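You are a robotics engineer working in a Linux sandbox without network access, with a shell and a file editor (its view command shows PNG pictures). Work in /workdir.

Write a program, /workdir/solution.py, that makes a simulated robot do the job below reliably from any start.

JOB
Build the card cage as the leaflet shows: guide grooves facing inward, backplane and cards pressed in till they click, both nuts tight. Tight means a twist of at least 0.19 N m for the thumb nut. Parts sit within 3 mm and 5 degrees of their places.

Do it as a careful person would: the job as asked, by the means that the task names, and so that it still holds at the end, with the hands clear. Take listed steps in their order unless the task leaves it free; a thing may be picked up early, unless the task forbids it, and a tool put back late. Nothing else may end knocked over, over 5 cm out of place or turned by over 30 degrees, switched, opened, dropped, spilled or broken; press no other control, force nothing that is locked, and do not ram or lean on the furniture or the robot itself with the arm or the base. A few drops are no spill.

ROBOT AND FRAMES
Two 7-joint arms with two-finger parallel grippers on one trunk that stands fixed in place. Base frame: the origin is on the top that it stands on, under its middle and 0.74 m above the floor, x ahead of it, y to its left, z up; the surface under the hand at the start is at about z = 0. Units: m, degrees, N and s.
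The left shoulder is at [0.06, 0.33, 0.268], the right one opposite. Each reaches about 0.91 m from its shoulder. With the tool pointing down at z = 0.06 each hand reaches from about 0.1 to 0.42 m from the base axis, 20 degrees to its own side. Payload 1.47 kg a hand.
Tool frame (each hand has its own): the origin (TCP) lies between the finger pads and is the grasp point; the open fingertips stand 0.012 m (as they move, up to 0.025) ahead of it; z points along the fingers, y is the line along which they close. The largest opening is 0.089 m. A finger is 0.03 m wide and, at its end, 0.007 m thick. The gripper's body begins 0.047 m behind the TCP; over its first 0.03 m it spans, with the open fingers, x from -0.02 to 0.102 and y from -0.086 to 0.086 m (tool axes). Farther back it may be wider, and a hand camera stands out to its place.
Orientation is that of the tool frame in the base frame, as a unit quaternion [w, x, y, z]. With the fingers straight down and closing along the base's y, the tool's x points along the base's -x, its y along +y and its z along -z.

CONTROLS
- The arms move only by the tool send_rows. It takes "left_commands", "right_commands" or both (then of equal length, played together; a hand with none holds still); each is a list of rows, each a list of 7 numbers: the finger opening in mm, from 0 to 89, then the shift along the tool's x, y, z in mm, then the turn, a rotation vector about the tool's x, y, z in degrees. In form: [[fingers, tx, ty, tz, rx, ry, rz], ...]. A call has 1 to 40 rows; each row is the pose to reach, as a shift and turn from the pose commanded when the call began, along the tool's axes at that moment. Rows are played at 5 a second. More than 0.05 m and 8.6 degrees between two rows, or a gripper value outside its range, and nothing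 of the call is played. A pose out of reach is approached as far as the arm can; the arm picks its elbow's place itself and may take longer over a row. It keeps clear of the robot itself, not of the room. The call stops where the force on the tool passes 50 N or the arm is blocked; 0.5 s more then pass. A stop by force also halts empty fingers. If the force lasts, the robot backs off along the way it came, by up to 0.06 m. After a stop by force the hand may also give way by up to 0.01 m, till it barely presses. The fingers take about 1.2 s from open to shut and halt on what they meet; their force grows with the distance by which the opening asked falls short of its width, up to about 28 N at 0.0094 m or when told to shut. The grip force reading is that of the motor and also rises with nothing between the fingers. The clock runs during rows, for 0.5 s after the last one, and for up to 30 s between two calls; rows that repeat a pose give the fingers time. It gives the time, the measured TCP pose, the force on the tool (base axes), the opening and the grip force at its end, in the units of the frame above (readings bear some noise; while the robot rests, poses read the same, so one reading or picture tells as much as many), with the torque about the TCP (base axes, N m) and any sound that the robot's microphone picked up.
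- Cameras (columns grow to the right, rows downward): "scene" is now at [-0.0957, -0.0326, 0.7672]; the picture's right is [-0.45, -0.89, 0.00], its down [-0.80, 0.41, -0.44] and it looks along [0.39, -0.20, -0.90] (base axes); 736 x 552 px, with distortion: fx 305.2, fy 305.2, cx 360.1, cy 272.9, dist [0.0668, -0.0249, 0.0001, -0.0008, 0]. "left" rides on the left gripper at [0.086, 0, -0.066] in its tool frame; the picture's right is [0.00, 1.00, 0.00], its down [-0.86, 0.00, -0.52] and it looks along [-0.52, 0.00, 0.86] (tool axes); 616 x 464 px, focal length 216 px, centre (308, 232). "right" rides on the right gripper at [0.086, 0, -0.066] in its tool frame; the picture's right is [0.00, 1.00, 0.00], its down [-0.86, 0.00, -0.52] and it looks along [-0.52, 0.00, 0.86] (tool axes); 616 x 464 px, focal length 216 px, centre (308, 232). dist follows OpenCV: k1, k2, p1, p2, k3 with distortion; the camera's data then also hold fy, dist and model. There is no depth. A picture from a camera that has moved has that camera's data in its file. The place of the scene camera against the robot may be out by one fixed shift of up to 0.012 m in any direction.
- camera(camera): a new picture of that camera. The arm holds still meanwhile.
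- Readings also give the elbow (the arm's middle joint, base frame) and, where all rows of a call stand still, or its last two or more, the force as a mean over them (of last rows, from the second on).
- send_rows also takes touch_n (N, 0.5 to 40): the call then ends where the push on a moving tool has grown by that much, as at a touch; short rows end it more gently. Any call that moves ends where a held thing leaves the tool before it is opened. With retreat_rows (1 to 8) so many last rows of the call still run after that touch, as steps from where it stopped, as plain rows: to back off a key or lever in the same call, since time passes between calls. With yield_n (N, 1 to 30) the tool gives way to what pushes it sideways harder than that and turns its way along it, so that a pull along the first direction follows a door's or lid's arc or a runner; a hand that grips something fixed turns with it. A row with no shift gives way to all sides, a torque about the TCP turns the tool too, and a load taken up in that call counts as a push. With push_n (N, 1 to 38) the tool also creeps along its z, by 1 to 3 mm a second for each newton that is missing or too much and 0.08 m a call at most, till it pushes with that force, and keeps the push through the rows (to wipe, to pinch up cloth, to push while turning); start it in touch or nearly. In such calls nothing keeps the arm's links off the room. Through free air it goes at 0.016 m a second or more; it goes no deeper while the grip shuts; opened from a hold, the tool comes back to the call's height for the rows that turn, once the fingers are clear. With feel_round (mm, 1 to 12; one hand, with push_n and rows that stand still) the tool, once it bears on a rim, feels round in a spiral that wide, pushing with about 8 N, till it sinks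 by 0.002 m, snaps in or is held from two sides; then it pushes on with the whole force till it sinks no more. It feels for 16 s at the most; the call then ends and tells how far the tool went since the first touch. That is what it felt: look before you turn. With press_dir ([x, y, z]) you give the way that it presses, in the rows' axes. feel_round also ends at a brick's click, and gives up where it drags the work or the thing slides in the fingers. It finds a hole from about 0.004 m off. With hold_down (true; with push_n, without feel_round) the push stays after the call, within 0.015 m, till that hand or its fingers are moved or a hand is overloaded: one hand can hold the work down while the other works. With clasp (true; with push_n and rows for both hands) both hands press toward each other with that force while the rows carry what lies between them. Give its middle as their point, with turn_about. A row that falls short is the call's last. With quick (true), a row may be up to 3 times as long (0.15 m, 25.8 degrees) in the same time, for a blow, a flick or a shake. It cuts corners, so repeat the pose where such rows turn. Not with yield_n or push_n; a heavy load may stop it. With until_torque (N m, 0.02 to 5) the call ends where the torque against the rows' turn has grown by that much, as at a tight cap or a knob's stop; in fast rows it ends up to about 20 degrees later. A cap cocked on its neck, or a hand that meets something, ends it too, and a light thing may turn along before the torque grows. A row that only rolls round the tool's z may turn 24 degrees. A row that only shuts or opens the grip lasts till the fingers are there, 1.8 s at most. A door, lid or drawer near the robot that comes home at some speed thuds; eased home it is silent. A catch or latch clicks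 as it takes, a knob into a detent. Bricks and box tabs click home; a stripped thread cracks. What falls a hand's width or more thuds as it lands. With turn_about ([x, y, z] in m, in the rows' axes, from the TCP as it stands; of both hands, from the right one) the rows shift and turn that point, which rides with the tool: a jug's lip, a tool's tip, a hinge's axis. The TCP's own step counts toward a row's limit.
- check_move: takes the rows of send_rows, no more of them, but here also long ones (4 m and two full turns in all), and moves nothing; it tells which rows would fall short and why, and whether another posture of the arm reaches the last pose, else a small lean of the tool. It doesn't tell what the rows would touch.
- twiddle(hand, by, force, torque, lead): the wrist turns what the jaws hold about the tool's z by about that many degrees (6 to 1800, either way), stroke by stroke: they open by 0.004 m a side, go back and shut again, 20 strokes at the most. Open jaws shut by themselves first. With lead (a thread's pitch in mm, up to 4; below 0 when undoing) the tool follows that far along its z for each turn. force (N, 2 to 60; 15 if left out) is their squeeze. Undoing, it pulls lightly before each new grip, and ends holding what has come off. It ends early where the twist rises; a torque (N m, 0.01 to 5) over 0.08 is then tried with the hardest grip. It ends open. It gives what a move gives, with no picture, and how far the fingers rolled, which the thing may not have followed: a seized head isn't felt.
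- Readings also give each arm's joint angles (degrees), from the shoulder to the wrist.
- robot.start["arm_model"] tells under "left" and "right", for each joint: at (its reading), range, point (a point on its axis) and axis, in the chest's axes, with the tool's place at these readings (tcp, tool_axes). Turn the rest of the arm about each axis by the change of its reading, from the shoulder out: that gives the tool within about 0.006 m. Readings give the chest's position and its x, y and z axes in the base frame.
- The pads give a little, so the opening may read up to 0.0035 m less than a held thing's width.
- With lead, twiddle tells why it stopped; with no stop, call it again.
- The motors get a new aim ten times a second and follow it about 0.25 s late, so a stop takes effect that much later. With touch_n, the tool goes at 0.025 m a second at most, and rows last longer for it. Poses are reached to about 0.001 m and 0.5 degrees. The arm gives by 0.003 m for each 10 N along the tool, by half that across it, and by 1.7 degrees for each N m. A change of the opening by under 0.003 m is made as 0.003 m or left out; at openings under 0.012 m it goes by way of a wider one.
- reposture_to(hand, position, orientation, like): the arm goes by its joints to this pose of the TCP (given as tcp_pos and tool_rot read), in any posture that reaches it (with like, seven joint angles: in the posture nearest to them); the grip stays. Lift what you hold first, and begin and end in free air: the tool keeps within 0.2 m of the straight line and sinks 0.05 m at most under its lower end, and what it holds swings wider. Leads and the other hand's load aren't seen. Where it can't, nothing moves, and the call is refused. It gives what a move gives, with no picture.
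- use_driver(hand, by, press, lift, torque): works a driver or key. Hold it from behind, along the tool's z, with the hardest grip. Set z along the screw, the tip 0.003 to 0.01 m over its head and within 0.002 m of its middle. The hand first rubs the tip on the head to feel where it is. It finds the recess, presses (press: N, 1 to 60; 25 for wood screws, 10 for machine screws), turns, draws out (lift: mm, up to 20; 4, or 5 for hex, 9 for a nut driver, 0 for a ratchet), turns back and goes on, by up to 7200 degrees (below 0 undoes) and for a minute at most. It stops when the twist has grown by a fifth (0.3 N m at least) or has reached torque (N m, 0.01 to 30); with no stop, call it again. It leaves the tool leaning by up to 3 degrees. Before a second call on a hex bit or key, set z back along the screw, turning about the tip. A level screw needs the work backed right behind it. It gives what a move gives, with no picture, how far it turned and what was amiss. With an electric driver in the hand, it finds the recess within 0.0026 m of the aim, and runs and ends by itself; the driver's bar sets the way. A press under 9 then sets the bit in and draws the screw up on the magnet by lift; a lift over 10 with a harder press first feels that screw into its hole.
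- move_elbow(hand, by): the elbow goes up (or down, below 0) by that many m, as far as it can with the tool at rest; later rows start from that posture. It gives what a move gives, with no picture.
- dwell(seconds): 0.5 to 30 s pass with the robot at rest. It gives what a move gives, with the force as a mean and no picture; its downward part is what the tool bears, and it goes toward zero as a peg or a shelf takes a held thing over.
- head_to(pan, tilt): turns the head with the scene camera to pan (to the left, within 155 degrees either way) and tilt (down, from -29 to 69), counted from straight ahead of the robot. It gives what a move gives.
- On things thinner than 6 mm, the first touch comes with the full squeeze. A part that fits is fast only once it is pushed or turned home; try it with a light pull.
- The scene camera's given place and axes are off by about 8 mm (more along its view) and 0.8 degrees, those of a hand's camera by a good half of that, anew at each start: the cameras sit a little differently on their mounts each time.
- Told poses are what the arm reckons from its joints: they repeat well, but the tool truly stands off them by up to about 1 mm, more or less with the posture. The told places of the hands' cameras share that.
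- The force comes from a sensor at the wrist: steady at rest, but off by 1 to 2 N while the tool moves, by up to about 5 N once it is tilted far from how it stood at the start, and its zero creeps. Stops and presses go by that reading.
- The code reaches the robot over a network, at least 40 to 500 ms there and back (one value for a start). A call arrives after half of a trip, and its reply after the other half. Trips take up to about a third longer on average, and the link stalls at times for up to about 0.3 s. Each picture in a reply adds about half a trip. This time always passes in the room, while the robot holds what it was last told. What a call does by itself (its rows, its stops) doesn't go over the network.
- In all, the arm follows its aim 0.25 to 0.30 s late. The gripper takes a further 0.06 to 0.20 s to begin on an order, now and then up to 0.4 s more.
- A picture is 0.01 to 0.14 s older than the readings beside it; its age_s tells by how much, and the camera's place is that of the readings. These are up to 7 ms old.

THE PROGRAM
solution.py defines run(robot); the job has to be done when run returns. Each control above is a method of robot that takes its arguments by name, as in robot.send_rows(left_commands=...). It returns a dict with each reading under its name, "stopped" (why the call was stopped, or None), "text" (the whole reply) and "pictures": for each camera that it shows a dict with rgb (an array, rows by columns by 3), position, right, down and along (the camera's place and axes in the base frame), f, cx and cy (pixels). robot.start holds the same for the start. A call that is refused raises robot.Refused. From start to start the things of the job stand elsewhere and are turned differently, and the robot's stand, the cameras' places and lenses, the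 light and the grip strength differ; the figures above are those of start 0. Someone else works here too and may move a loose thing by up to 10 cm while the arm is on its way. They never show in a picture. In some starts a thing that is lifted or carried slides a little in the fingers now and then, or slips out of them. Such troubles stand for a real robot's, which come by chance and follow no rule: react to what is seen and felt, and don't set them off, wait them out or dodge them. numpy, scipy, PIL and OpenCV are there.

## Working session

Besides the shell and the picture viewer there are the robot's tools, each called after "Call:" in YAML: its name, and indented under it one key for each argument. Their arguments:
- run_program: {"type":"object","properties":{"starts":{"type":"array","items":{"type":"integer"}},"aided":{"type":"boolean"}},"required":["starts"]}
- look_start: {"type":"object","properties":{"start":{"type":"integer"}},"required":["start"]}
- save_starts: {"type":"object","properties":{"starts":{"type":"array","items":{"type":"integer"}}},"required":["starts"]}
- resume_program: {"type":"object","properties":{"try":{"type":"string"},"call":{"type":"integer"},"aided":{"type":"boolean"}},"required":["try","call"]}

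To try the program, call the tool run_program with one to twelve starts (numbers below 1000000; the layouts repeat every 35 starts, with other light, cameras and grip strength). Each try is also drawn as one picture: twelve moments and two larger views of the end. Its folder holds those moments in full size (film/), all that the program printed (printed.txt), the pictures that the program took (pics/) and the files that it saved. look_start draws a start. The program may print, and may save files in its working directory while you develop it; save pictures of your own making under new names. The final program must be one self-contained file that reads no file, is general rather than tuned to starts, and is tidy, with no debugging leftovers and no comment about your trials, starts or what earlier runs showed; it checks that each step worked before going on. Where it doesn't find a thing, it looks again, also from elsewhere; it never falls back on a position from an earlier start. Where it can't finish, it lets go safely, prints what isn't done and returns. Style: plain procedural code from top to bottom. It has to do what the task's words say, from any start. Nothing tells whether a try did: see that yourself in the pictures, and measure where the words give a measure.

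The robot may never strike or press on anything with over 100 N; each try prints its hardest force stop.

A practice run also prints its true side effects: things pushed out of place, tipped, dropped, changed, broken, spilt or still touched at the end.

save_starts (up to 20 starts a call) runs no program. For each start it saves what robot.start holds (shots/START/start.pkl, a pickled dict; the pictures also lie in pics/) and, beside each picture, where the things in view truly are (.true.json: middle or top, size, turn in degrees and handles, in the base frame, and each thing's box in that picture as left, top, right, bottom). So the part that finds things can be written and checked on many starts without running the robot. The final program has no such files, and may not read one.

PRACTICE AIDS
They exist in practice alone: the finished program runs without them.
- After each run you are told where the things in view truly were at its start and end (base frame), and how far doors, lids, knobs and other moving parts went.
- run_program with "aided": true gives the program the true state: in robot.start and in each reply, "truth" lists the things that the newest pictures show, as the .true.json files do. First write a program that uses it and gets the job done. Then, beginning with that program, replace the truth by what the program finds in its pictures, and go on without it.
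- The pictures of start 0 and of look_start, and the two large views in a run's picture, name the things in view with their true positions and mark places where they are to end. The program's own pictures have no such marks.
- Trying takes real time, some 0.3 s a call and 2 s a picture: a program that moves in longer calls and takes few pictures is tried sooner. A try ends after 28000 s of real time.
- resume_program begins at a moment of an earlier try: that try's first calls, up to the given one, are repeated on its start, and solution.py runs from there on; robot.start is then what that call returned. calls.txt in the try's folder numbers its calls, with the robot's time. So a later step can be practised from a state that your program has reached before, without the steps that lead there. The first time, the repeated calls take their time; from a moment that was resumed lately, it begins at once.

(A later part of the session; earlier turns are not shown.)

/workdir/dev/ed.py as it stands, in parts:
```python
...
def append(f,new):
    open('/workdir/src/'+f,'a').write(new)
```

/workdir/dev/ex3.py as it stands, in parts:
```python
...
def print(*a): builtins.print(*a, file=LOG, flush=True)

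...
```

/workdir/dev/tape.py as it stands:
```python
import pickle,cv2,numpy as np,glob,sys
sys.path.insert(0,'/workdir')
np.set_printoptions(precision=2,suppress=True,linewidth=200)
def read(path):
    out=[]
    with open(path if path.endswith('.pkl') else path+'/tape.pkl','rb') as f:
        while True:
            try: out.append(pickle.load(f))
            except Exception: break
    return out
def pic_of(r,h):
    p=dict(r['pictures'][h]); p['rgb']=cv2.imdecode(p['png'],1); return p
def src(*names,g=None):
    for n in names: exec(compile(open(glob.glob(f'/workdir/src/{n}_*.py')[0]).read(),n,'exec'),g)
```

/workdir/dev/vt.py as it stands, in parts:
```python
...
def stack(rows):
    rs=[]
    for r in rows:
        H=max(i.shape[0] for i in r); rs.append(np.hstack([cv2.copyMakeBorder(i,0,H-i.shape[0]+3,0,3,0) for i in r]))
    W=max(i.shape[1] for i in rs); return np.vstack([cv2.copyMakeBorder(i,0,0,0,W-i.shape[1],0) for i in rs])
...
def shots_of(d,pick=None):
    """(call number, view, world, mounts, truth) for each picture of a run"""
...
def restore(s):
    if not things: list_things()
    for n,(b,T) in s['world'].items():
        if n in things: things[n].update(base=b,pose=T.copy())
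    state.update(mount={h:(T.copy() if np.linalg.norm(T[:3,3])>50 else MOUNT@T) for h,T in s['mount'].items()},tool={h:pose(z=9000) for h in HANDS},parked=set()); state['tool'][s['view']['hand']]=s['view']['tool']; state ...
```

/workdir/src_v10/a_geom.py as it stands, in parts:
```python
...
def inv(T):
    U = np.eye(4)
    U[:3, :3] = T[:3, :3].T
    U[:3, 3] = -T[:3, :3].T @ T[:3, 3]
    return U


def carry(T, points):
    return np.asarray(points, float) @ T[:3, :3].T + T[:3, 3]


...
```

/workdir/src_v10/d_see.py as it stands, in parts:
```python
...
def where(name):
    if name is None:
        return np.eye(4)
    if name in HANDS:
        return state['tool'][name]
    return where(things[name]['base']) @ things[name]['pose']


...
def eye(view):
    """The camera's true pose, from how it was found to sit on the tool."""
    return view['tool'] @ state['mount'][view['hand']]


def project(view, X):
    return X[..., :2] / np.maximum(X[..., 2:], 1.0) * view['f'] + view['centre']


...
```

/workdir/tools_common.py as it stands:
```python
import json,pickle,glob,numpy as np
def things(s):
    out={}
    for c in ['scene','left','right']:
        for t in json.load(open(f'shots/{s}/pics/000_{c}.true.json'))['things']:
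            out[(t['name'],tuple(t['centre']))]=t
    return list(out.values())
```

```bash
cd /workdir && cat src/g_plan.py
```

```text
# ---------------------------------------------------------------- choosing grips and ways
# For each kind of part, where it can be held: the place of the fingertips (x, y, z), the heading of the hand,
# the part's width there, and what speaks against that grip.

HOLDS = {'backplane': [(x, y, 3.6, 90, 12.2, 2 if abs(x) < 40 else 45) for x, (y, _) in zip(SLOTS, CONNECTORS)],
         'guide': [(0, 0, 67, 90, 14, 0), (0, 0, 67, 0, 12, 12)],
         'card': [(0, 0, 83.6, 90, 12.6, 0), (0, 0, 83.6, 0, 33.5, 25)],
         'bar': [(0, y, 3.5, 90, 16, abs(y) / 2) for y in (0, -40, 40, -82, 82)],
         'nut': [(0, 0, 3, 90, 24.8, 0)]}
LEANS = (0, -10, 10, -20, 20, -30, 30, -45, -55)
# For a part that lies on its side: the point (along the part, above the mat) for the edge of slanting fingertips,
# and the places along the part for upright fingers.
LYING_HOLDS = {'guide': (70, 7, (44, 14, 74)), 'card': (85.5, 16.5, (99,)), 'nut': (4, 12.5, (9,))}
CLEARANCE = 14.0
CRUISE = 150.0
BERTH = {'trunk': 4, 'mast': 4, 'leaflet': 10, 'sheet': 10}


def kind(name):
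    return next(word for word in name.split() if word in HOLDS)


def load_of(hand):
    return next((name for name in things if things[name]['base'] == hand), None)


def obstacles(*ignored):
    """All that a hand must keep clear of."""
    parts = [blocks(pose(), box(0, 0, -50, 0, 4000, 4000)[None])]
    for name in things:
        if name not in ignored and 'column' not in name:
            frames, halves = solids([name])
            parts.append((frames, halves + BERTH.get(name, 0)))
    return joined(parts)


def hand_blocks(gap, name=None, grip=None):
    """The gripper, with some room round all but its pads, and the part in that grip, in the tool frame."""
    frames, halves = blocks(pose(), gripper_boxes(gap))
    parts = [(frames, halves + np.array([5, 5, 3, 0, 2, 2, 0, 2, 2])[:, None])]
    return joined(parts + ([blocks(inv(grip), things[name]['shape']['boxes'])] if name else []))


def raised(T, hand_parts, floor=CRUISE):
    """The pose lifted till all of the hand and its load is above the floor."""
    frames = T @ hand_parts[0]
    lowest = (frames[:, 2, 3] - (abs(frames[:, 2, :3]) * hand_parts[1]).sum(1)).min()
    return moved(T, (0, 0, max(floor - lowest, 0)))


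def meets_robot(hand, T, parts):
    """Whether the hand comes too near a column, the other arm's being bulkier on top, or the forearm near the mast."""
    frames, heights, wrist = T @ parts[0], np.arange(0, 340, 12.0), carry(T, (0, 0, -200))
    if any(x < 30 and abs(y) < 45 for x, y, _ in np.linspace(SHOULDER[hand], wrist, 12)):
        return True
    for side in HANDS:
        if np.linalg.norm(wrist[:2] - SHOULDER[side][:2]) < (130 if side == hand else 200):
            return True
        axis = np.c_[np.tile(SHOULDER[side][:2], (len(heights), 1)), heights]
        inside = np.einsum('nki,nij->nkj', axis - frames[:, None, :3, 3], frames[:, :3, :3])
        distance = np.linalg.norm(np.maximum(abs(inside) - parts[1][:, None], 0), axis=2)
        if (distance < np.where((heights > 150) & (side != hand), 118, 72)).any():
            return True
    return False


def strain(hand, T, gap, room, name=None, grip=None):
    """How hard it is for the arm to come straight down to the pose: very where it fell short, infinite where it can't."""
    if T[2, 2] > -0.45:
        return np.inf
    gripper, loaded = hand_blocks(gap), hand_blocks(gap, name, grip)
    top, worst = raised(T, loaded), 0.0
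    for share in (0, 1, 0.25, 0.5, 0.75):
        U = moved(T, share * (top[:3, 3] - T[:3, 3]))
        joints = posture(hand, U)
        if joints is None or meets_robot(hand, U, gripper):
            return np.inf
        if joints[3] > 165 and (abs(joints[4]) > 50 or joints[5] < 5):  # the hand would fold up against the arm
            return np.inf
        if overlap((U @ gripper[0], gripper[1]), room, 0.8 + 6 * (share == 1)):
            return np.inf
        distance = bearing(hand, U)[0]
        cramp = abs(joints[2]) / 3 + abs(joints[6]) / 30 + max(joints[3] - 172, 0) * abs(joints[4]) / 6
        worst = max(worst, cramp + max(270 - distance, distance - 560, 0) / 10)
    return worst + 100 * sum(side == hand and np.linalg.norm((U - T)[:2, 3]) < 25 and U[:3, 2] @ T[:3, 2] > 0.995
                             for side, U in state['unreached'])


def is_upright(name):
    return bool(where(name)[2, 2] > 0.5)


def is_lying(name):
    return bool(abs(where(name)[2, 2]) <= 0.5)


def upturn(name):
    """The turn that stands the part on its head, in the same room."""
    return pose(z=things[name]['shape']['boxes'][:, 1, 2].max(), rx=180)


def grips_of(name):
    """The tool poses in the part's frame by which it can be held: (cost, pose, width), the easiest first."""
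    grips, stand = [], pose() if is_upright(name) else upturn(name)
    for x, y, z, heading, width, cost in HOLDS[kind(name)]:
        for lean in LEANS:
            for turn in (0, 180):
                G = downward(x, y, 0, heading + turn, lean) @ pose(np.clip(-0.3 * lean, -9, 9), 0, -fingertip(width))
                corners = carry(G, [(side * 15, 0, fingertip(width)) for side in (1, -1)])
                grips.append((cost + abs(lean), stand @ moved(G, (0, 0, z - corners[:, 2].min())), width))
    return sorted(grips, key=lambda grip: grip[0])


def lying_grips(name):
    """The same for a part that lies on its side: slanting from its top end, to turn it upright, or from above."""
    T, (along, height, places), grips = where(name), LYING_HOLDS[kind(name)], []
    ground = where('spot' if things[name]['base'] == 'spot' else None)
    U = inv(ground) @ T
    ground = ground @ pose(*U[:2, 3], 0, rz=np.degrees(np.arctan2(U[1, 2], U[0, 2])))
    width = next(width for *_, heading, width, _ in HOLDS[kind(name)] if abs((T @ pose(rz=heading))[2, 1]) < 0.5)
    for cost, heading, lean in ((0, 0, -60), (0, 0, -45), (15, 180, 30)):
        G = ground @ downward(along, 0, height, heading, lean)
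        grips.append((cost, G @ pose((1.5 - height + 15 * abs(G[2, 0])) / G[2, 0], 0, -fingertip(width))))
    grips += [(20, ground @ downward(x, 0, 2.5 + fingertip(width), heading)) for x in places for heading in (0, 180)]
    return [(cost, inv(T) @ G, width) for cost, G in grips]


def alike(name, T):
    """The poses in which the part lies just as at T."""
    if abs(T[2, 2]) <= 0.5:
        return [T]
    return [T @ pose(rz=turn) for turn in range(0, 360, max(things[name]['symmetry'], 30))]


def plan(name, goals, lift=0.0):
    """The easiest way to bring the part to one of the goals; its cost is infinite if there is none.

    lift is how far above the goal the hand lets go. A grip that was tried before counts as harder.
    """
    room, best = obstacles(name), {'cost': np.inf}
    for number, (cost, grip, width) in enumerate(lying_grips(name) if is_lying(name) else grips_of(name)):
        if cost > best['cost']:
            break
        opening = width + CLEARANCE
        for hand in HANDS:
            take, T = min(((strain(hand, T @ grip, opening, room, name, grip), T) for T in alike(name, where(name))),
                          key=lambda choice: choice[0])
            for goal in goals if take < np.inf else []:
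                give = strain(hand, moved(goal @ grip, (0, 0, lift)), opening, room, name, grip)
                total = cost + take + give + 6 * (hand in state['parked']) + 12 * things[name]['tried'].count((hand, number))
                if total < best['cost']:
                    best = dict(cost=total, hand=hand, start=T, goal=goal, grip=grip, width=width, number=number)
    return best


def is_hemmed_in(name):
    """Whether a loose part can't be picked up any more once the cage is filled."""
    things['filling'] = {'shape': shape([], [box(0, 0, 0, 110, 150, 126)]), 'pose': np.eye(4), 'base': 'cage'}
    cost = plan(name, alike(name, where(name)))['cost']
    del things['filling']
    return cost == np.inf


def mat_about(T, boxes, margin):
    """How surely the first look round showed mat at points under and about the boxes; 0.2 where the kit hid it."""
    axes = np.linspace(boxes[:, 0].min(0) - margin, boxes[:, 1].max(0) + margin, 11).T
    points = carry(T, np.stack(np.meshgrid(*axes), -1).reshape(-1, 3))
    i, j = np.clip(np.rint((points[:, :2] - MAP_CORNER) / CELL).astype(int), 0, np.array(MAP_SIZE) - 1).T
    return state['mat'][j, i]


def is_bare(T, boxes):
    return mat_about(T, boxes, 15).min() > 0.45


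def is_open(T):
    """Whether a hand may come down here: by the trunk, or clear of the mat's border and of all that isn't of the kit."""
    return np.linalg.norm(T[:2, 3]) < 260 or (mat_about(T, np.zeros((1, 2, 3)), 110) > 0.12).mean() > 0.85


def leeway_below(name, lying):
    """How far above the mat the hand may let go of a part that it lays on its side or stands up."""
    if lying == is_lying(name):
        return 0
    return 8 if name in NUTS else 12 * lying


def plan_via(name, rest, onward):
    """A way to a bare spot of the mat, on which the part is to rest in this pose; onward() is the cost from there."""
    before, boxes = dict(things[name]), things[name]['shape']['boxes']
    room, lying = solids(other for other in things if other != name), rest[2, 2] < 0.5
    stops = [pose(x, y, 0, rz=turn) @ rest for x in range(130, 531, 30) for y in range(-540, 541, 30)
             for turn in range(0, 360 if lying else min(things[name]['symmetry'], 180), 45)]
    stops = [T for T in stops if is_bare(T, boxes) and not overlap(blocks(T, boxes), room, 22)]
    stops.sort(key=lambda T: max(bearing(hand, T)[0] for hand in HANDS) + np.linalg.norm(T[:2, 3] - (330, 0)))
    choices, count = [], 300 if lying else 60
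    for T in stops[:30] + stops[30::2 * (len(stops) // count // 2) + 1]:
        ends = alike(name, T) + [T @ pose(rz=180)] * (not lying)
        first = plan(name, ends, leeway_below(name, lying))
        if first['cost'] < np.inf:
            put(name, first['goal'])
            choices.append({**first, 'cost': first['cost'] + onward() + 30, 'relay': True})
            things[name].update(before)
        if sum(choice['cost'] < np.inf for choice in choices) == 3:
            break
    return min(choices + [{'cost': np.inf}], key=lambda choice: choice['cost'])


def plan_relay(name, goals, lift):
    """A way to stand the part on a spot from which it can go on to the goals."""
    return plan_via(name, pose(), lambda: np.inf if is_hemmed_in(name) else plan(name, goals, lift)['cost'])


def plan_turn(name, goals):
    """A way to lay a fallen part on its side so that it can then be stood up or, if it is a card, go to the goals."""
    def onward():
        standing = [pose(*where(name)[:2, 3], rz=turn) for turn in range(0, 360, 45)]
        return plan(name, goals if name in CARDS else standing, leeway_below(name, False))['cost']

    sides = [T @ pose(rz=turn) for T in rests(name)[-1][1][-2:] for turn in (0, 180)]
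    for side in [things[name]['pose']] if is_lying(name) else sides:
        if (way := plan_via(name, side, onward))['cost'] < np.inf:
            break
    return way


def plan_roll():
    """How to push the bar at its upper edge with shut fingers: cost, hand, and where the push begins and ends."""
    room, choices = obstacles('bar'), []
    for side in (0, 180):
        for y, heading in ((y, heading) for y in (0, -35, 35, -70, 70) for heading in (90, -90)):
            push = [where('spot') @ pose(rz=side) @ downward(x, y, 13 + fingertip(0), heading) for x in (-19, 2)]
            choices += [(max(strain(hand, T, 0, room) for T in push) + abs(y) / 2, hand, push) for hand in HANDS]
    return min(choices, key=lambda choice: choice[0])


def plan_shift():
    """How to slide the chassis so far off the arms' columns that a hand can turn the nuts: hand, grip and shift.

    Returns None if there is no need or no way.
    """
    def leeway(T):
        return min(bearing(hand, T @ pose(*stud))[0] for hand in HANDS for stud in STUDS)

    T, others = where('cage'), solids(name for name in things if name not in family('cage'))
    grips = [downward(x, y, 17 + fingertip(18), turn) for x in SLOTS[1:3] for y in (-52, 52) for turn in (0, 180)]
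    for length in range(3, 43, 3) if leeway(T) < 150 else ():
        shifts = [carry(pose(rz=direction), (length, 0, 0)) for direction in range(0, 360, 15)]
        choices = [(strain(hand, T @ grip, 32, obstacles()) + strain(hand, moved(T, shift) @ grip, 32, obstacles('cage'))
                    + 6 * (hand in state['parked']) - grip[1, 3] / 10, hand, grip, shift)
                   for shift in shifts if leeway(moved(T, shift)) > 156 and np.linalg.norm(T[:3, 3] + shift - state['home']) < 43
                   if not overlap(blocks(moved(T, shift), things['cage']['shape']['boxes']), others, 6)
                   for hand in HANDS for grip in grips]
        if any(choice[0] < np.inf for choice in choices):
            return min(choices, key=lambda choice: choice[0])[1:]
    return None


def seats(name):
    """The poses in the cage's frame at which a part may end."""
    if name == 'backplane':
        return [pose(z=14)]
    if name == 'bar':
        return [pose(0, 30, 103, rz=turn) for turn in (90, -90)]
    if name in CARDS:
        return [pose(SLOTS[CARDS.index(name)], 0, 21)]
    if name in NUTS:
        return alike(name, pose(*STUDS[NUTS.index(name)], 115))
    count = sum(things[guide]['base'] == 'cage' for guide in GUIDES if guide != name)
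    return [pose(rz=180 * (count // 4)) @ pose(SLOTS[count % 4], 52, 9)]
```

```bash
cd /workdir && cat src/b_shape.py src/f_world.py
```

```text
# ---------------------------------------------------------------- shapes
# A shape has edges, which are fitted to pictures; boxes, which hide edges and must not be run into; and spots
# of colour, by which it is found. An edge is (start, end, normal of its face, shade, radius): shade +1 or -1
# tells that its face is the brighter (in red) or the darker side; with a radius it is a flank of a rod about that line.

def polygon(corners, shade=0):
    corners = np.array(corners, float)
    normal = unit(np.cross(corners, np.roll(corners, -1, 0)).sum(0))
    return [(a, b, normal, shade, 0.0) for a, b in zip(corners, np.roll(corners, -1, 0))]


def patch(axis, side, level, u0, u1, v0, v1, shade=0):
    """A rectangle square to an axis and facing to one side of it."""
    corners = [np.roll([level, u, v], axis) for u, v in ((u0, v0), (u1, v0), (u1, v1), (u0, v1))]
    return polygon(corners[::side], shade)


def lid(x, y, z, width, depth, shade=0):
    return patch(2, 1, z, x - width / 2, x + width / 2, y - depth / 2, y + depth / 2, shade)


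def disc(x, y, z, radius, shade=0, side=1):
    angles = side * np.linspace(0, 2 * np.pi, 17)[:-1]
    return polygon([(x + 1.02 * radius * np.cos(a), y + 1.02 * radius * np.sin(a), z) for a in angles], shade)


def rod(x, y, z0, z1, radius, shade=0):
    return [(np.array([x, y, z0]), np.array([x, y, z1]), np.zeros(3), shade * s, radius * s) for s in (1, -1)]


def box(x, y, z0, z1, width, depth):
    return np.array([[x - width / 2, y - depth / 2, z0], [x + width / 2, y + depth / 2, z1]])


def outline(block, shade=0):
    """The edges of a box, each to be used only where it stands against the background."""
    edges = []
    for axis in range(3):
        u, v = (axis + 1) % 3, (axis + 2) % 3
        for side, level in ((-1, block[0, axis]), (1, block[1, axis])):
            edges += [edge[:4] + (np.nan,) for edge in patch(axis, side, level, *block[:, u], *block[:, v], shade)]
    return edges


def spots(colour, z, xs, ys):
    return colour, z, np.array([(x, y) for x in xs for y in ys], float)


def surround(width, depth, colour='mat'):
    """Spots round a footprint."""
    xs, ys = np.linspace(-width / 2, width / 2, 9), np.linspace(-depth / 2, depth / 2, 5)
    return colour, 3, np.array([(x, y) for x in xs for y in ys if x in xs[[0, -1]] or y in ys[[0, -1]]])


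def shape(edges, boxes, colours=(), step=2.5):
    rows = []
    for a, b, normal, shade, radius in edges:
        count = max(1, int(np.linalg.norm(b - a) / step + 0.37))
        rows += [np.r_[a + (b - a) * (k + 0.5) / count, unit(b - a), normal, shade, radius] for k in range(count)]
    return {'edges': np.array(rows).reshape(-1, 11), 'boxes': np.reshape(boxes, (-1, 2, 3)), 'colours': colours}


# ---------------------------------------------------------------- the things of the kit
# Each has its origin under its middle. The front of the cage, with the colour marks, is toward -y.

COLOURS = ('red', 'green', 'blue', 'yellow')
SLOTS = (-60, -20, 20, 60)
RACK_SLOTS = (-66, -22, 22, 66)
CONNECTORS = ((-16, 38), (-6, 34), (9, 36), (19, 30))
STUDS = ((-104, 30), (104, 30))


def cage_shape():
    floor = box(0, 0, 0, 6.4, 230, 135.2)
    edges, boxes = [edge for edge in lid(0, 0, 6.4, 224, 135.2) if edge[0][1] == edge[1][1]], [floor]
    for x, y in ((0, 0), (84, 20), (-84, 20), (40, 28), (40, -28), (-40, 28), (-40, -28)):
        edges += disc(x, y, 14, 4, 1)
    for x in SLOTS:
        for y in (-52, 52):
            edges += lid(x, y, 28.5, 20, 18, 1) + lid(x, y, 27, 15, 13, -1)
            boxes.append(box(x, y, 6.4, 26.5, 20, 18))
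    for x, y in STUDS:
        side = np.sign(x)
        wall, post = box(113.6 * side, 0, 0, 82.5, 2.8, 135.2), box(x, y, 6.4, 101.3, 14, 14)
        edges += outline(wall) + lid(x, y, 101.3, 14, 14) + rod(x, y, 105, 125, 3, 1) + disc(x, y, 128, 2.4, 1)
        for vent in range(-50, 11, 10):
            edges += patch(0, -side, 112.2 * side, vent - 2, vent + 2, 29.5, 69, -1)
            edges += patch(0, side, 115 * side, vent - 2, vent + 2, 29.5, 69, -1)
        boxes += [wall, post, box(x, y, 101.3, 127, 4, 4)]
    return shape(edges, boxes, [spots('steel', 3, range(-70, 71, 20), (-16, 16)), spots('black', 26, SLOTS, (-52, 52)),
                                spots('steel', 26, (-40, 0, 40), (-50, 50)), surround(270, 190)])


def board_shape():
    plate = box(0, 0, 0, 2, 184, 78)
    edges, boxes = outline(plate, -1) + disc(84, -20, 2, 3.2) + disc(-84, -20, 2, 3.2), [plate]
    for x, (y, length) in zip(SLOTS, CONNECTORS):
        boxes.append(box(x, y, 2, 15.3, 12, length))
        edges += outline(boxes[-1], 1) + lid(x, y, 13.8, 2.4, length - 5.4, -1) + lid(x + 12, -34, 2.4, 7.3, 7.3, 1)
    light = np.array([(x + dx, y + dy) for x, (y, _) in zip(SLOTS, CONNECTORS) for dx in (-3, 3) for dy in (-10, 0, 10)])
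    return shape(edges, boxes, [spots('black', 3, (-84, -40, 0, 40, 84), (-22, 0, 22)), ('white', 13, light),
                                surround(210, 104)])


def holder_shape():
    plate = box(0, 0, 0, 4, 190, 80)
    boxes = [plate] + [box(x, y, 4, 15.5, 20, 18) for x in SLOTS for y in (-26, 26)]
    return shape(outline(plate, -1) + disc(89, 0, 4.5, 2.8, 1) + disc(-89, 0, 4.5, 2.8, 1), boxes,
                 [spots('black', 3, range(-80, 81, 20), (-30, 0, 30)), spots('white', 88, SLOTS, (-26, 26)),
                  surround(220, 110)])


def guide_shape():
    body = box(0, 0, 0, 88, 14, 12)
    top = [(x, y, 88) for x, y in ((-7, -6), (-3.9, -6), (-3.9, -1), (3.9, -1), (3.9, -6), (7, -6), (7, 6), (-7, 6))]
    flanks = [edge for edge in outline(body, 1) if min(edge[0][2], edge[1][2]) < 88]
    colours = [spots('white', 86, (-3, 3), (-3, 3)), spots('white', 45, (0,), (0,)), surround(50, 50, 'not white')]
    return shape(flanks + polygon(top), [body], colours, step=2.0)


def groove_shape():
    """The groove of a guide alone: it faces -y and flares at the top."""
    face = [(x, -6, z) for x, z in ((3.9, 88), (1.2, 81), (1.2, 0), (-1.2, 0), (-1.2, 81), (-3.9, 88))]
    edges = [(a, b, np.array([0, -1, 0]), 1, 0.0) for a, b, *_ in polygon(face)[:-1] if a[2] != b[2]]
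    for z, half, side in ((88, 3.9, 1), (0, 1.2, -1)):
        notch = [(x, y, z) for x, y in ((-half, -6), (-half, -1), (half, -1), (half, -6))]
        edges += [(a, b, np.array([0, 0, side]), 0, 0.0) for a, b, *_ in polygon(notch)[:-1]]
    return shape(edges, [box(0, 0, 0, 88, 14, 12)], step=1.0)


def rack_shape():
    plate = box(0, 0, 0, 4, 203, 117)
    boxes = [plate] + [box(x, 0, 4, 28, 9, 107) for x in RACK_SLOTS]
    return shape(outline(plate, -1) + disc(96, 0, 4.5, 2.8, 1) + disc(-96, 0, 4.5, 2.8, 1), boxes,
                 [spots('vivid', 99, RACK_SLOTS, (-10, 0, 10)), spots('vivid', 88, RACK_SLOTS, (-40,)),
                  spots('steel', 88, RACK_SLOTS, (34, 42)), surround(240, 150)])


def card_shape(y, length):
    boxes = [box(0, 0, 9, 78.5, 1.6, 100), box(0, 0, 78.5, 81.4, 19.5, 107), box(0, 0, 81.4, 97, 12.4, 33.5)]
    tab = [edge for edge in outline(box(0, y, 0, 9, 1.6, length - 5.6)) if min(edge[0][2], edge[1][2]) < 9]
    return shape(outline(boxes[0]) + outline(boxes[1]) + outline(boxes[2]) + lid(0, -40, 81.4, 14, 16) + tab, boxes, step=2.0)


def bar_shape():
    body = box(0, 0, 0, 12, 16, 228)
    return shape(outline(body, -1) + disc(0, 104, 12, 3.7) + disc(0, -104, 12, 3.7), [body],
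                 [spots('black', 13, (0,), range(-90, 91, 10)), spots('mat', 3, (-26, 26), range(-100, 101, 20)),
                  spots('black', 13, (-4, 0, 4), (-110, -96, 96, 110)), spots('mat', 13, (-8, 0, 8), (-128, 128))])


def nut_shape():
    """A knurled wheel with a boss under it."""
    top = disc(0, 0, 14, 12.5) + disc(0, 0, 14, 3.25, -1)
    underside = disc(0, 0, 4, 12.5, 0, -1) + disc(0, 0, 0, 7, 0, -1) + disc(0, 0, 0, 3.25, -1, -1)
    return shape(top + underside + rod(0, 0, 4, 13, 12.5) + rod(0, 0, 0, 4, 7),
                 [box(0, 0, 4.2, 13.8, 17, 17), box(0, 0, 0.2, 4.2, 10, 10)],
                 [spots('yellow', 13, (-5, 5), (-5, 5)), surround(50, 50)], step=1.5)


def easel_shape():
    """The foot of the leaflet, from the middle of its front edge."""
    foot = box(0, 94, 0, 5, 420, 188)
    ends = [spots(colour, 3, [side * x], (6, 12)) for side in (1, -1) for colour, x in (('white', 200), ('mat', 226))]
    return shape(outline(foot), [foot],
                 [spots('white', 3, range(-190, 191, 20), (12,)), spots('mat', 3, range(-190, 191, 20), (-14,))] + ends)


def sheet_shape():
    sheet = box(0, 150, -3, 0, 420, 300)
    return shape(outline(sheet), [sheet], step=5.0)


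def round_boxes(z0, z1, radius):
    return [box(0, 0, z0, z1, a * radius, b * radius) for a, b in ((2, 0.7), (1.55, 1.55), (0.7, 2))]


def fingers_shape(gap):
    """The finger pads as they show in a picture, in the tool frame."""
    tip = fingertip(gap) - 0.9
    pads = [box(0, side * (gap / 2 + 3.5), tip - 35, tip, 29.4, 6.6) for side in (1, -1)]
    edges = [(a, b, *rest) for pad in pads for a, b, *rest in outline(pad, -1)
             if min(a[2], b[2]) == tip or (a[2] != b[2] and a[0] < 0)]
    return shape(edges, pads, step=1.0)


def gripper_boxes(gap):
    """Camera, body, upper links, and for each finger its pad, knuckle and lower link, in the tool frame."""
    tip, half = fingertip(gap), gap / 2
    boxes = [box(70, 0, -100, -47, 64, 44), box(0, 0, -280, -47, 76, 104), box(0, 0, -77, -40, 36, 104 + 0.76 * gap)]
    for side in (1, -1):
        boxes += [box(0, side * (half + 3.5), tip - 37, tip, 30, 7), box(0, side * (half + 10), tip - 55, tip - 30, 32, 20),
                  box(0, side * (half + 19), tip - 72, tip - 50, 32, 30)]
    return np.array(boxes)


GUIDES = [f'guide {k + 1}' for k in range(8)]
CARDS = [f'{colour} card' for colour in COLOURS]
NUTS = ['first nut', 'second nut']
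NOWHERE = pose(z=-5000)


def list_things():
    def add(name, its_shape, T=NOWHERE, base=None, symmetry=360):
        things[name] = {'shape': its_shape, 'pose': T, 'base': base, 'origin': (base, T), 'symmetry': symmetry,
                        'tried': [], 'seated': False}

    things.clear()
    add('trunk', shape([], round_boxes(0, 62, 52) + [box(-22, 0, 60, 132, 216, 70)]), pose())
    add('mast', shape([], [box(0, 0, 0, 700, 60, 54)]), pose(z=100, ry=-14))
    for hand in HANDS:
        add(hand + ' column', shape([], round_boxes(0, 330, 66)), pose(*SHOULDER[hand][:2]))
    add('leaflet', easel_shape())
    add('sheet', sheet_shape(), pose(z=4, rx=60), 'leaflet')
    add('rack', rack_shape())
    for name, x, connector in zip(CARDS, RACK_SLOTS, CONNECTORS):
        add(name, card_shape(*connector), pose(x, 0, 4), 'rack')
    add('holder', holder_shape(), symmetry=180)
    for k, name in enumerate(GUIDES):
        add(name, guide_shape(), pose(rz=180 * (k // 4)) @ pose(SLOTS[k % 4], 26, 4.4), 'holder')
    add('spot', shape([], []))
    add('cage', cage_shape())
    add('backplane', board_shape())
    add('bar', bar_shape(), symmetry=180)
    for name in NUTS:
        add(name, nut_shape(), symmetry=1)


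def recolour_cage():
    """Sets the spots of colour by which the cage is found to what has been built into it."""
    tops = {name: things[name]['pose'][:2, 3] for name in family('cage')[1:]}
    guides, cards = ([tops[name] + (0, y) for name in names if name in tops for y in ys]
                     for names, ys in ((GUIDES, (-3, 3)), (CARDS, (-10, 0, 10))))
    sockets = [(x, y) for x in SLOTS for y in (-52, 52) if all(np.hypot(*(top - (x, y))) > 5 for top in guides)]
    groups = [('black', 26, sockets), ('white', 95, [] if cards else guides), ('vivid', 116, cards)]
    things['cage']['shape']['colours'] = [(colour, z, np.array(points)) for colour, z, points in groups if points] + [
        spots('not mat', 3, range(-105, 106, 35), (-58, 0, 58)), spots('not mat', 76, (-113, 113), (-58, -20, 20, 58)),
        surround(270, 190)]


def fingers_view(views):
    """Adds the fingers to the things, and returns a view in which they stand out dark: the brightest of all."""
    things['fingers'] = {'shape': fingers_shape(views[0]['gap']), 'pose': views[0]['tool'], 'base': None}
    return {**views[0], 'slopes': slopes_of(np.max([view['rgb'] for view in views], 0))}


def calibrate_roughly(views):
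    """Finds about where a camera sits on the tool, from the fingers alone."""
    hand, pairs, results = views[0]['hand'], [('fingers', fingers_view(views))], []
    for along in (0, 10, -10):
        state['mount'][hand] = MOUNT @ pose(z=along)
        for shift in (6, 3, 1):
            match = fit(pairs, {'fingers': (0,) * 6}, (shift, shift, shift, 0, 0, 0.1))
        results.append((match, state['mount'][hand]))
    state['mount'][hand] = max(results, key=lambda result: result[0])[1]
    del things['fingers']


def calibrate(views, names):
    """Finds just how a camera sits, from the fingers and from things that it saw from several sides."""
    pairs = [('fingers', fingers_view(views))] * 6 + [(name, view) for name in names for view in views]
    spreads = {'fingers': (0,) * 6, **{name: (3, 3, 1, 0.2, 0.2, 1.5) for name in names}}
    for _ in range(4):
        for name in names:
            fit([(name, view) for view in clearest(name, views, 3)], {name: (2, 2, 1.5, 0, 0, 0.7)})
        fit(pairs, spreads, (1, 1, 1, 0.4, 0.4, 0.5), search=False)
    del things['fingers']
```

```bash
cd /workdir && ls runs/039_start118 | head -30; ls runs/039_start118/pics | wc -l; ls runs/035_start91 runs/035_start91/film; for r in 023_start60 023_start66 027_start20 030_start68 030_start70 032_start1 034_start70; do echo "== $r"; grep -B3 -A3 -m1 'stopped (.* hand): the held' runs/$r/log.txt | cut -c1-150; grep -m2 'FOUND' runs/$r/log.txt | cut -c1-150; done; cat dev/vt.py dev/t_why.py dev/mont.py
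```

```text
calls.txt
film
film.png
log.txt
pics
printed.txt
snap_109.pkl
snap_126.pkl
snap_143.pkl
snap_161.pkl
snap_179.pkl
snap_196.pkl
snap_218.pkl
snap_34.pkl
snap_58.pkl
snap_75.pkl
snap_92.pkl
solution.py
tape.pkl
510
runs/035_start91:
calls.txt
film
film.png
pics
printed.txt
solution.py

runs/035_start91/film:
00_0s.png
01_41s.png
02_108s.png
03_154s.png
04_213s.png
05_297s.png
06_460s.png
07_636s.png
08_787s.png
09_927s.png
10_1144s.png
11_1278s.png
== 023_start60
  [309] 449s send r {'touch_n': 5} p=[ 288.  -356.5   27.6] F=[-0.2, 0.8, 0.5] M=[-0.11, -0.04, 0.0] g=38.4  
  [310] 451s send r  p=[ 288.  -356.4   27.6] F=[-0.1, 0.8, 0.6] M=[-0.09, -0.03, 0.0] g=24.8  
  [311] 452s send r  p=[ 287.5 -356.7  177.5] F=[0.1, 0.9, 0.1] M=[-0.12, 0.01, -0.02] g=24.8  
  [312] 454s repo r  p=[ 387.3 -225.3  227.7] F=[-5.7, 13.9, -1.7] M=[-1.38, -0.58, 0.05] g=0.0 STOP stopped (right hand): the held thing left the too
TROUBLE first nut stopped (right hand): the held thing left the tool; the commanded pose is now the measured one
  [313] 456s send r  p=[ 388.3 -237.7  228.7] F=[-0.1, 0.8, 0.4] M=[-0.11, -0.02, 0.0] g=0.0  
LOST first nut [ 388.68 -237.93  201.18   -0.86   -0.35  -69.83]
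== 023_start66
  [178] 332s send r {'touch_n': 5} p=[300.7 -17.5  95.4] F=[0.2, 0.2, 0.1] M=[-0.04, 0.03, 0.0] g=28.4  
  [179] 334s send r  p=[300.7 -17.4  95.5] F=[0.2, 0.3, 0.1] M=[-0.05, 0.04, 0.0] g=14.0  
  [180] 336s send r  p=[301.  -17.  242.8] F=[0.3, 0.3, -0.3] M=[-0.02, 0.05, 0.0] g=14.0  
  [181] 339s repo r  p=[ 350.1 -161.8  255.6] F=[2.1, -1.9, 0.6] M=[0.13, 0.22, -0.01] g=0.0 STOP stopped (right hand): the held thing left the tool; 
TROUBLE guide 7 stopped (right hand): the held thing left the tool; the commanded pose is now the measured one
  [182] 341s send r  p=[ 348.9 -157.7  255.8] F=[0.4, 0.3, -0.2] M=[-0.05, 0.06, -0.02] g=0.0  
LOST guide 7 [ 349.45 -157.53  163.78    0.18    0.2  -112.15]
== 027_start20
  [290] 489s send l {'touch_n': 5} p=[465.4 312.   94.6] F=[-0.2, 0.6, 0.2] M=[-0.09, -0.02, 0.01] g=28.1  
  [291] 491s send l  p=[465.4 312.   94.6] F=[0.1, 0.6, 0.2] M=[-0.08, 0.02, 0.01] g=14.1  
  [292] 493s send l  p=[464.6 311.9 244.4] F=[-0.4, 0.8, -0.3] M=[-0.12, -0.02, 0.01] g=14.1  
  [293] 494s repo l  p=[439.3 201.9 246.2] F=[-1.4, -5.6, 0.5] M=[0.45, -0.08, -0.06] g=0.0 STOP stopped (left hand): the held thing left the tool; th
TROUBLE guide 3 stopped (left hand): the held thing left the tool; the commanded pose is now the measured one
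  [294] 496s send l  p=[441.4 209.4 246.1] F=[0.3, 0.5, -0.2] M=[-0.07, 0.05, 0.0] g=0.0  
LOST guide 3 [440.43 210.96 151.66  -0.01   0.21  21.36]
FOUND guide 1 [499.09 408.07   5.89  61.19  80.72  80.82] TRUE-EST [ 0.1  0.1 -0.4] yaw 0.1 tilt 90
FOUND guide 1 [159.75  30.19  -0.12  -0.05  -0.01 -93.16] TRUE-EST [0.2 0.2 0.1] yaw 3.2 tilt 0
== 030_start68
  [95] 187s send l {'touch_n': 5} p=[348.4 464.9  95.1] F=[0.7, 0.2, 0.3] M=[-0.01, 0.1, 0.03] g=28.4  
  [96] 189s send l  p=[348.5 464.9  95.2] F=[0.7, 0.2, 0.4] M=[0.0, 0.1, 0.02] g=14.0  
  [97] 191s send l  p=[347.9 464.7 241.3] F=[0.6, 0.2, -0.1] M=[-0.02, 0.08, 0.01] g=14.0  
  [98] 193s repo l  p=[361.5 378.4 242.4] F=[0.9, -1.4, 1.0] M=[0.14, 0.11, 0.01] g=0.0 STOP stopped (left hand): the held thing left the tool; the co
TROUBLE guide 3 stopped (left hand): the held thing left the tool; the commanded pose is now the measured one
  [99] 195s send l  p=[361.5 381.5 242.3] F=[0.6, -0.1, 0.1] M=[0.03, 0.09, 0.02] g=0.0  
LOST guide 3 [361.65 381.9  150.72   0.16  -0.21  99.64]
FOUND guide 3 [ -49.32 -207.2     6.35   90.02   -0.04   -0.03] TRUE-EST [ 391.1   46.5 -376.5] yaw 125.0 tilt 0
FOUND guide 3 [ -49.23 -196.58    6.26   90.     -0.09   -0.08] TRUE-EST [ 390.6   46.7 -366.3] yaw 125.1 tilt 0
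== 030_start70
  [323] 567s send r {'touch_n': 5} p=[  89.3 -586.5   27.4] F=[-0.2, 0.0, -0.8] M=[0.0, -0.03, 0.0] g=29.9  
  [324] 569s send r  p=[  89.3 -586.4   27.4] F=[-0.2, 0.4, 1.1] M=[0.27, -0.01, 0.01] g=16.1  
  [325] 571s send r  p=[  89.5 -585.7  178.9] F=[-0.2, -0.2, -1.7] M=[0.02, -0.04, 0.0] g=16.1  
  [326] 573s repo r  p=[ 145.9 -572.5  179.8] F=[-0.6, -0.2, -0.6] M=[0.03, -0.06, 0.0] g=0.0 STOP stopped (right hand): the held thing left the tool;
TROUBLE bar stopped (right hand): the held thing left the tool; the commanded pose is now the measured one
  [327] 574s send r  p=[ 145.  -572.8  179.6] F=[-0.2, 0.1, -0.8] M=[-0.02, -0.03, 0.0] g=0.0  
LOST bar [ 144.88 -572.95  151.15    0.09    0.34   16.1 ]
FOUND bar [ 123.76 -580.46   -0.5     0.22   -0.01 -165.3 ] TRUE-EST [-0.4 -0.4  0.5] yaw 0.3 tilt 0
== 032_start1
  [343] 659s send l {'touch_n': 5} p=[400.3 434.9  95. ] F=[-0.2, -0.2, 0.3] M=[0.03, -0.05, 0.01] g=27.5  
  [344] 661s send l  p=[400.3 434.9  95.2] F=[0.1, -0.1, 0.4] M=[-0.01, 0.0, 0.01] g=14.1  
  [345] 663s send l  p=[400.2 434.7 241.1] F=[-0.3, -0.2, -0.3] M=[0.03, -0.05, 0.0] g=14.1  
  [346] 664s repo l  p=[407.4 348.2 241.1] F=[0.1, 2.1, 0.2] M=[-0.24, -0.01, 0.02] g=0.0 STOP stopped (left hand): the held thing left the tool; the 
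TROUBLE guide 5 stopped (left hand): the held thing left the tool; the commanded pose is now the measured one
  [347] 666s send l  p=[408.3 349.2 241.1] F=[-0.4, 0.0, 0.2] M=[-0.02, -0.07, 0.01] g=0.0  
LOST guide 5 [ 408.48  349.09  149.86   -0.01    0.01 -122.16]
FOUND guide 1 [334.95 369.72   5.87  45.12 -52.27  72.95] TRUE-EST [-0.1  0.4 -0.4] yaw -0.2 tilt 64
FOUND guide 1 [ 250.18    0.4     0.32   -0.13   -0.06 -136.13] TRUE-EST [ 0.5  0.2 -0.3] yaw 1.1 tilt 0
== 034_start70
  [61] 134s send l {'touch_n': 5} p=[349.2 -65.5  95.5] F=[0.0, 0.1, 0.2] M=[-0.02, 0.0, 0.0] g=28.8  
  [62] 135s send l  p=[349.1 -65.5  95.5] F=[0.0, 0.1, 0.2] M=[-0.05, 0.0, 0.0] g=14.1  
  [63] 138s send l  p=[348.7 -64.8 242. ] F=[0.2, -0.1, 0.1] M=[0.02, 0.02, 0.0] g=13.6  
  [64] 138s repo l  p=[348.9 -65.  241.6] F=[0.1, 0.2, 0.2] M=[-0.03, 0.02, 0.0] g=0.0 STOP stopped (left hand): the held thing left the tool; the com
TROUBLE guide 1 stopped (left hand): the held thing left the tool; the commanded pose is now the measured one 
  [65] 140s send l  p=[348.9 -65.1 241.7] F=[0.1, 0.0, 0.0] M=[-0.01, 0.02, 0.0] g=0.0  
LOST guide 1 [348.85 -65.28 149.92  -0.08   0.1   90.  ]
# offline vision test helpers
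from tape import *
import time,os
src(*sorted({os.path.basename(f)[0] for f in glob.glob('/workdir/src/[a-z]_*.py')}),g=globals())
def _error(n): return ''
def _snap(n): pass
def _skip(n): pass
LOG=[]
def _log(*a): LOG.append(' '.join(map(str,a)))
from tools_common import things as truth_of
def views_of(d):
    V=[];gap={'left':89,'right':89}
    for n,a,r in read(d):
        if isinstance(r,str): continue
        if n=='camera': V.append(make_view(a['camera'],pic_of(r,a['camera']),gap[a['camera']]))
        elif 'left_finger_gap' in r: gap={h:r[h+'_finger_gap']*1000 for h in HANDS}
    return V
def reset():
    things.clear(); state.update(unreached=[],mount={h:MOUNT.copy() for h in HANDS},tool={h:np.eye(4) for h in HANDS})
def add(name,sh,T,base=None): things[name]={'shape':sh,'pose':T,'base':base}
def truth(s):
    tt=truth_of(s); out={}
    P=lambda t:pose(t['centre'][0]*1000,t['centre'][1]*1000,0,rz=t['yaw'])
    g=[t for t in tt if t['name']=='card guide']; out['nuts']=[P(t) for t in tt if t['name']=='thumb nut']
    for t in tt:
        k={'cage chassis':'cage','backplane':'board','hold-down bar':'bar'}.get(t['name'])
        if k: out[k]=P(t)@pose(rz=90*(k=='bar'))
        if t['name']=='blue card': out['rack']=P(t)@pose(-66)
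    yaw=g[0]['yaw']; L=np.array([inv(pose(rz=yaw))@P(t) for t in g])[:,:2,3]; out['holder']=pose(rz=yaw)@pose(*(L.max(0)+L.min(0))/2)
    return out
def draw(view,names,s=1,im=None):
    im=cv2.resize(view['rgb'][:,:,::-1],None,fx=s,fy=s,interpolation=cv2.INTER_CUBIC) if im is None else im; allp=[]
    for n in names:
        sm=visible_edges(n,view)
        if not len(sm[0]): continue
        w,o,_,_=trace(view,where(n),sm,2); ok=((w>0)&(abs(o)<0.9)).any(1); px=project(view,carry(inv(eye(view))@where(n),sm[0])); allp.append(px)
        for u,k in zip(px,ok): cv2.circle(im,tuple(((u+0.5)*s*16-8).astype(int)),10,(0,255,0) if k else (0,0,255),-1,cv2.LINE_AA,4)
    view['px']=np.concatenate(allp) if allp else np.zeros((1,2))
    return im
def crop(view,im,s,m=10):
    lo=np.maximum(view['px'].min(0)-m,0)*s; hi=(view['px'].max(0)+m)*s
    return im[int(lo[1]):int(hi[1]),int(lo[0]):int(hi[0])][::-1,::-1].copy()
def stack(rows):
    rs=[]
    for r in rows:
        H=max(i.shape[0] for i in r); rs.append(np.hstack([cv2.copyMakeBorder(i,0,H-i.shape[0]+3,0,3,0) for i in r]))
    W=max(i.shape[1] for i in rs); return np.vstack([cv2.copyMakeBorder(i,0,0,0,W-i.shape[1],0) for i in rs])
def old_view(f,gap=89):
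    d=pickle.load(open(f,'rb')); h={'l':'left','r':'right'}[f.split('v_')[-1][0]]
    d.setdefault('cx',308); d.setdefault('cy',232); return make_view(h,d,gap)
def mount9():
    D=pickle.load(open('/workdir/dev/D9.pkl','rb')); state['mount'].update(left=D['l'].copy(),right=D['r'].copy())
def shots_of(d,pick=None):
    """(call number, view, world, mounts, truth) for each picture of a run"""
    V=[];gap={'left':89,'right':89};k=0;state['offsets']={h:[] for h in HANDS}
    for n,a,r in read(d):
        if isinstance(r,str): continue
        if n=='camera':
            h=a['camera']; p=r['pictures'][h]; c=np.eye(4); c[:3,:3]=np.array([p[x] for x in ('right','down','along')]).T; c[:3,3]=np.array(p['position'])*1000
            state['offsets'][h].append((c[:3,2],np.array(last[h+'_tcp_pos'])*1000-(c@inv(MOUNT))[:3,3]))
            if not pick or pick(k,r):
                V.append(dict(n=k,view=make_view(h,pic_of(r,h),gap[h]),world=r['world'][0],mount=r['world'][1],truth=r.get('truth'),run=d))
        elif 'left_finger_gap' in r: gap={h:r[h+'_finger_gap']*1000 for h in HANDS}; last=r
        k+=1
    for s in V: align(s['view'])
    return V
def restore(s):
    if not things: list_things()
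    for n,(b,T) in s['world'].items():
        if n in things: things[n].update(base=b,pose=T.copy())
    state.update(mount={h:(T.copy() if np.linalg.norm(T[:3,3])>50 else MOUNT@T) for h,T in s['mount'].items()},tool={h:pose(z=9000) for h in HANDS},parked=set()); state['tool'][s['view']['hand']]=s['view']['tool']; state['reply']={s['view']['hand']+'_finger_gap':s['view']['gap']/1000}
import sys; sys.path.insert(0,'/workdir/dev')
from vt import *
def load(run,n):
    st,th=pickle.load(open(f'/workdir/runs/{run}/snap_{n}.pkl','rb')); list_things(); state.update(st); state.setdefault('unreached',[]); th.pop('trunk')
    for k,t in th.items(): things.setdefault(k,{}).update(t)
def why(hand,T,gap,room,name=None,grip=None):
    gripper, loaded = hand_blocks(gap), hand_blocks(gap, name, grip); top=raised(T,loaded); out=[]
    for share in (0,0.5,1):
        U=moved(T,share*(top[:3,3]-T[:3,3])); j=posture(hand,U)
        if j is None: out.append('noik'); continue
        s=''
        if meets_robot(hand,U,gripper): s+='C'
        if j[3]>165 and (abs(j[4])>50 or j[5]<5): s+='F'
        if overlap((U@gripper[0],gripper[1]),room,0.8+6*(share==1)): s+='O'
        out.append(s+str(j.round().astype(int)[2:]).replace('  ',' '))
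    return ' '.join(out)
if __name__=='__main__':
    load(sys.argv[1],sys.argv[2]); name=sys.argv[3]; room=obstacles(name)
    print(twist(where(name)))
    for n,(cost,grip,width) in enumerate(grips_of(name)):
        if cost>70: break
        for hand in sys.argv[4:]:
            for T in alike(name,where(name))[:1]:
                s=strain(hand,T@grip,width+14,room,name,grip); w=why(hand,T@grip,width+14,room,name,grip)
                if 'noik' not in w and w.count('C')+w.count('O')<3: print(n,hand,cost,f'y{grip[1,3]:.0f} x{grip[0,3]:.0f} lean{np.degrees(np.arcsin(-grip[2,0])):.0f} d{bearing(hand,T@grip)[0]:.0f}',f'{s:.0f}',w)
import sys,cv2,numpy as np
# mont.py out cols scale [rot] [crop=x0,y0,x1,y1] files...
a=sys.argv[1:]; out=a.pop(0); cols=int(a.pop(0)); sc=float(a.pop(0)); rot=False; crop=None
if a[0]=='rot': rot=True; a.pop(0)
if a[0].startswith('crop='): crop=[int(x) for x in a.pop(0)[5:].split(',')]
ims=[]
for f in a:
    im=cv2.imread(f)
    if crop: im=im[crop[1]:crop[3],crop[0]:crop[2]]
    if rot: im=im[::-1,::-1]
    im=cv2.resize(im,None,fx=sc,fy=sc,interpolation=cv2.INTER_CUBIC if sc>=1 else cv2.INTER_AREA)
    cv2.putText(im,f.split('/')[-1][:-4],(5,18),0,0.55,(0,0,255),1); ims.append(im)
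H=max(i.shape[0] for i in ims); W=max(i.shape[1] for i in ims)
ims=[cv2.copyMakeBorder(i,0,H-i.shape[0],0,W-i.shape[1],0) for i in ims]
while len(ims)%cols: ims.append(np.zeros_like(ims[0]))
cv2.imwrite(out,np.vstack([np.hstack(ims[i:i+cols]) for i in range(0,len(ims),cols)]))
```

```bash
cd /workdir && ls runs/039_start118/pics | sed -n '150,190p' | tr '\n' ' '; echo; ls runs/035_start91/pics | grep png | sed -n '72,100p' | tr '\n' ' '; echo; sed -n '236,275p' runs/035_start91/calls.txt | tr '\n' ';'
```

```text
304_left.png 306_left.json 306_left.png 308_left.json 308_left.png 310_left.json 310_left.png 313_left.json 313_left.png 315_left.json 315_left.png 317_left.json 317_left.png 319_left.json 319_left.png 321_left.json 321_left.png 323_left.json 323_left.png 331_right.json 331_right.png 333_right.json 333_right.png 335_right.json 335_right.png 337_right.json 337_right.png 339_right.json 339_right.png 342_right.json 342_right.png 346_right.json 346_right.png 348_right.json 348_right.png 350_right.json 350_right.png 358_left.json 358_left.png 360_left.json 360_left.png 
305_left.png 307_left.png 310_left.png 312_left.png 314_left.png 316_left.png 318_left.png 320_left.png 323_left.png 325_left.png 327_left.png 329_left.png 331_left.png 333_left.png 336_left.png 338_left.png 340_left.png 347_right.png 350_right.png 352_right.png 354_right.png 356_right.png 358_right.png 362_right.png 365_right.png 367_right.png 374_left.png 376_left.png 379_left.png 
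236 344.2 s send_rows;237 347.9 s reposture_to;238 348.7 s send_rows;239 349.8 s send_rows;240 349.9 s camera;241 352.0 s send_rows;242 353.4 s send_rows;243 356.0 s send_rows;244 358.8 s reposture_to;245 360.4 s send_rows;246 361.9 s send_rows;247 364.6 s reposture_to;248 364.7 s camera;249 368.0 s reposture_to;250 368.1 s camera;251 371.4 s reposture_to;252 371.5 s camera;253 377.4 s reposture_to;254 377.5 s camera;255 380.8 s reposture_to;256 380.9 s camera;257 384.1 s reposture_to;258 384.2 s camera;259 390.4 s reposture_to;260 390.4 s camera;261 393.7 s reposture_to;262 393.8 s camera;263 397.1 s reposture_to;264 397.2 s camera;265 401.9 s reposture_to;266 402.0 s camera;267 405.3 s reposture_to;268 405.4 s camera;269 408.1 s reposture_to;270 408.2 s camera;271 413.5 s reposture_to;272 413.6 s camera;273 416.9 s reposture_to;274 417.0 s camera;275 419.7 s reposture_to;
```

```bash
cd /workdir && python3 dev/mont.py /tmp/m1.png 3 2 rot crop=190,70,430,290 runs/039_start118/pics/{243,245,247}_left.png runs/035_start91/pics/{260,262,264}_left.png 2>&1 | tail -3; ls runs/039_start118/pics | grep -E '^2[34].*png' | tr '\n' ' '
```

```text
    if crop: im=im[crop[1]:crop[3],crop[0]:crop[2]]
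                ~~^^^^^^^^^^^^^^^^^^^^^^^^^^^^^^^^^
TypeError: 'NoneType' object is not subscriptable
234_left.png 240_left.png 243_left.png 
```

View /tmp/m1.png

```text
The path /tmp/m1.png does not exist. Please provide a valid path.
```

```bash
cd /workdir && ls runs/039_start118/pics | grep png | sed -n '58,80p' | tr '\n' ' '; echo; ls runs/035_start91/pics | grep png | sed -n '56,74p' | tr '\n' ' '; cat > /tmp/v1.py <<'EOF'
import sys; sys.path.insert(0,'/workdir/dev')
from vt import *
S=shots_of('/workdir/runs/039_start118',lambda k,r:235<k<248)
ims=[]
for s in S:
    restore(s); v=s['view']; c=project(v,carry(inv(eye(v)),carry(where('cage'),(0,0,70)))).astype(int)
    im=cv2.copyMakeBorder(v['rgb'][:,:,::-1],120,120,120,120,0)[c[1]+20:c[1]+220,c[0]+20:c[0]+220]
    ims.append(cv2.resize(im[::-1,::-1],None,fx=2.2,fy=2.2,interpolation=cv2.INTER_CUBIC))
cv2.imwrite('/tmp/m1.png',stack([ims[:3],ims[3:6]]))
print([t for t in S[-1]['truth'] if 'green' in t['name']] if isinstance(S[-1]['truth'],list) else [t for t in S[-1]['truth']['things'] if 'green' in t['name']])
EOF
python3 /tmp/v1.py
```

```text
267_left.png 269_left.png 271_left.png 273_left.png 276_left.png 278_left.png 280_left.png 282_left.png 284_left.png 287_left.png 289_left.png 291_left.png 293_left.png 295_left.png 297_left.png 300_left.png 302_left.png 304_left.png 306_left.png 308_left.png 310_left.png 313_left.png 315_left.png 
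246_left.png 252_left.png 257_left.png 261_left.png 269_left.png 275_left.png 283_left.png 286_left.png 288_left.png 290_left.png 292_left.png 294_left.png 297_left.png 299_left.png 301_left.png 303_left.png 305_left.png 307_left.png 310_left.png [{'name': 'green card', 'centre': [0.312, 0.234, 0.078], 'size': [0.02, 0.108, 0.097], 'yaw': 137.0, 'tilt': 14, 'foot_top_z': [0.018, 0.138]}]
```

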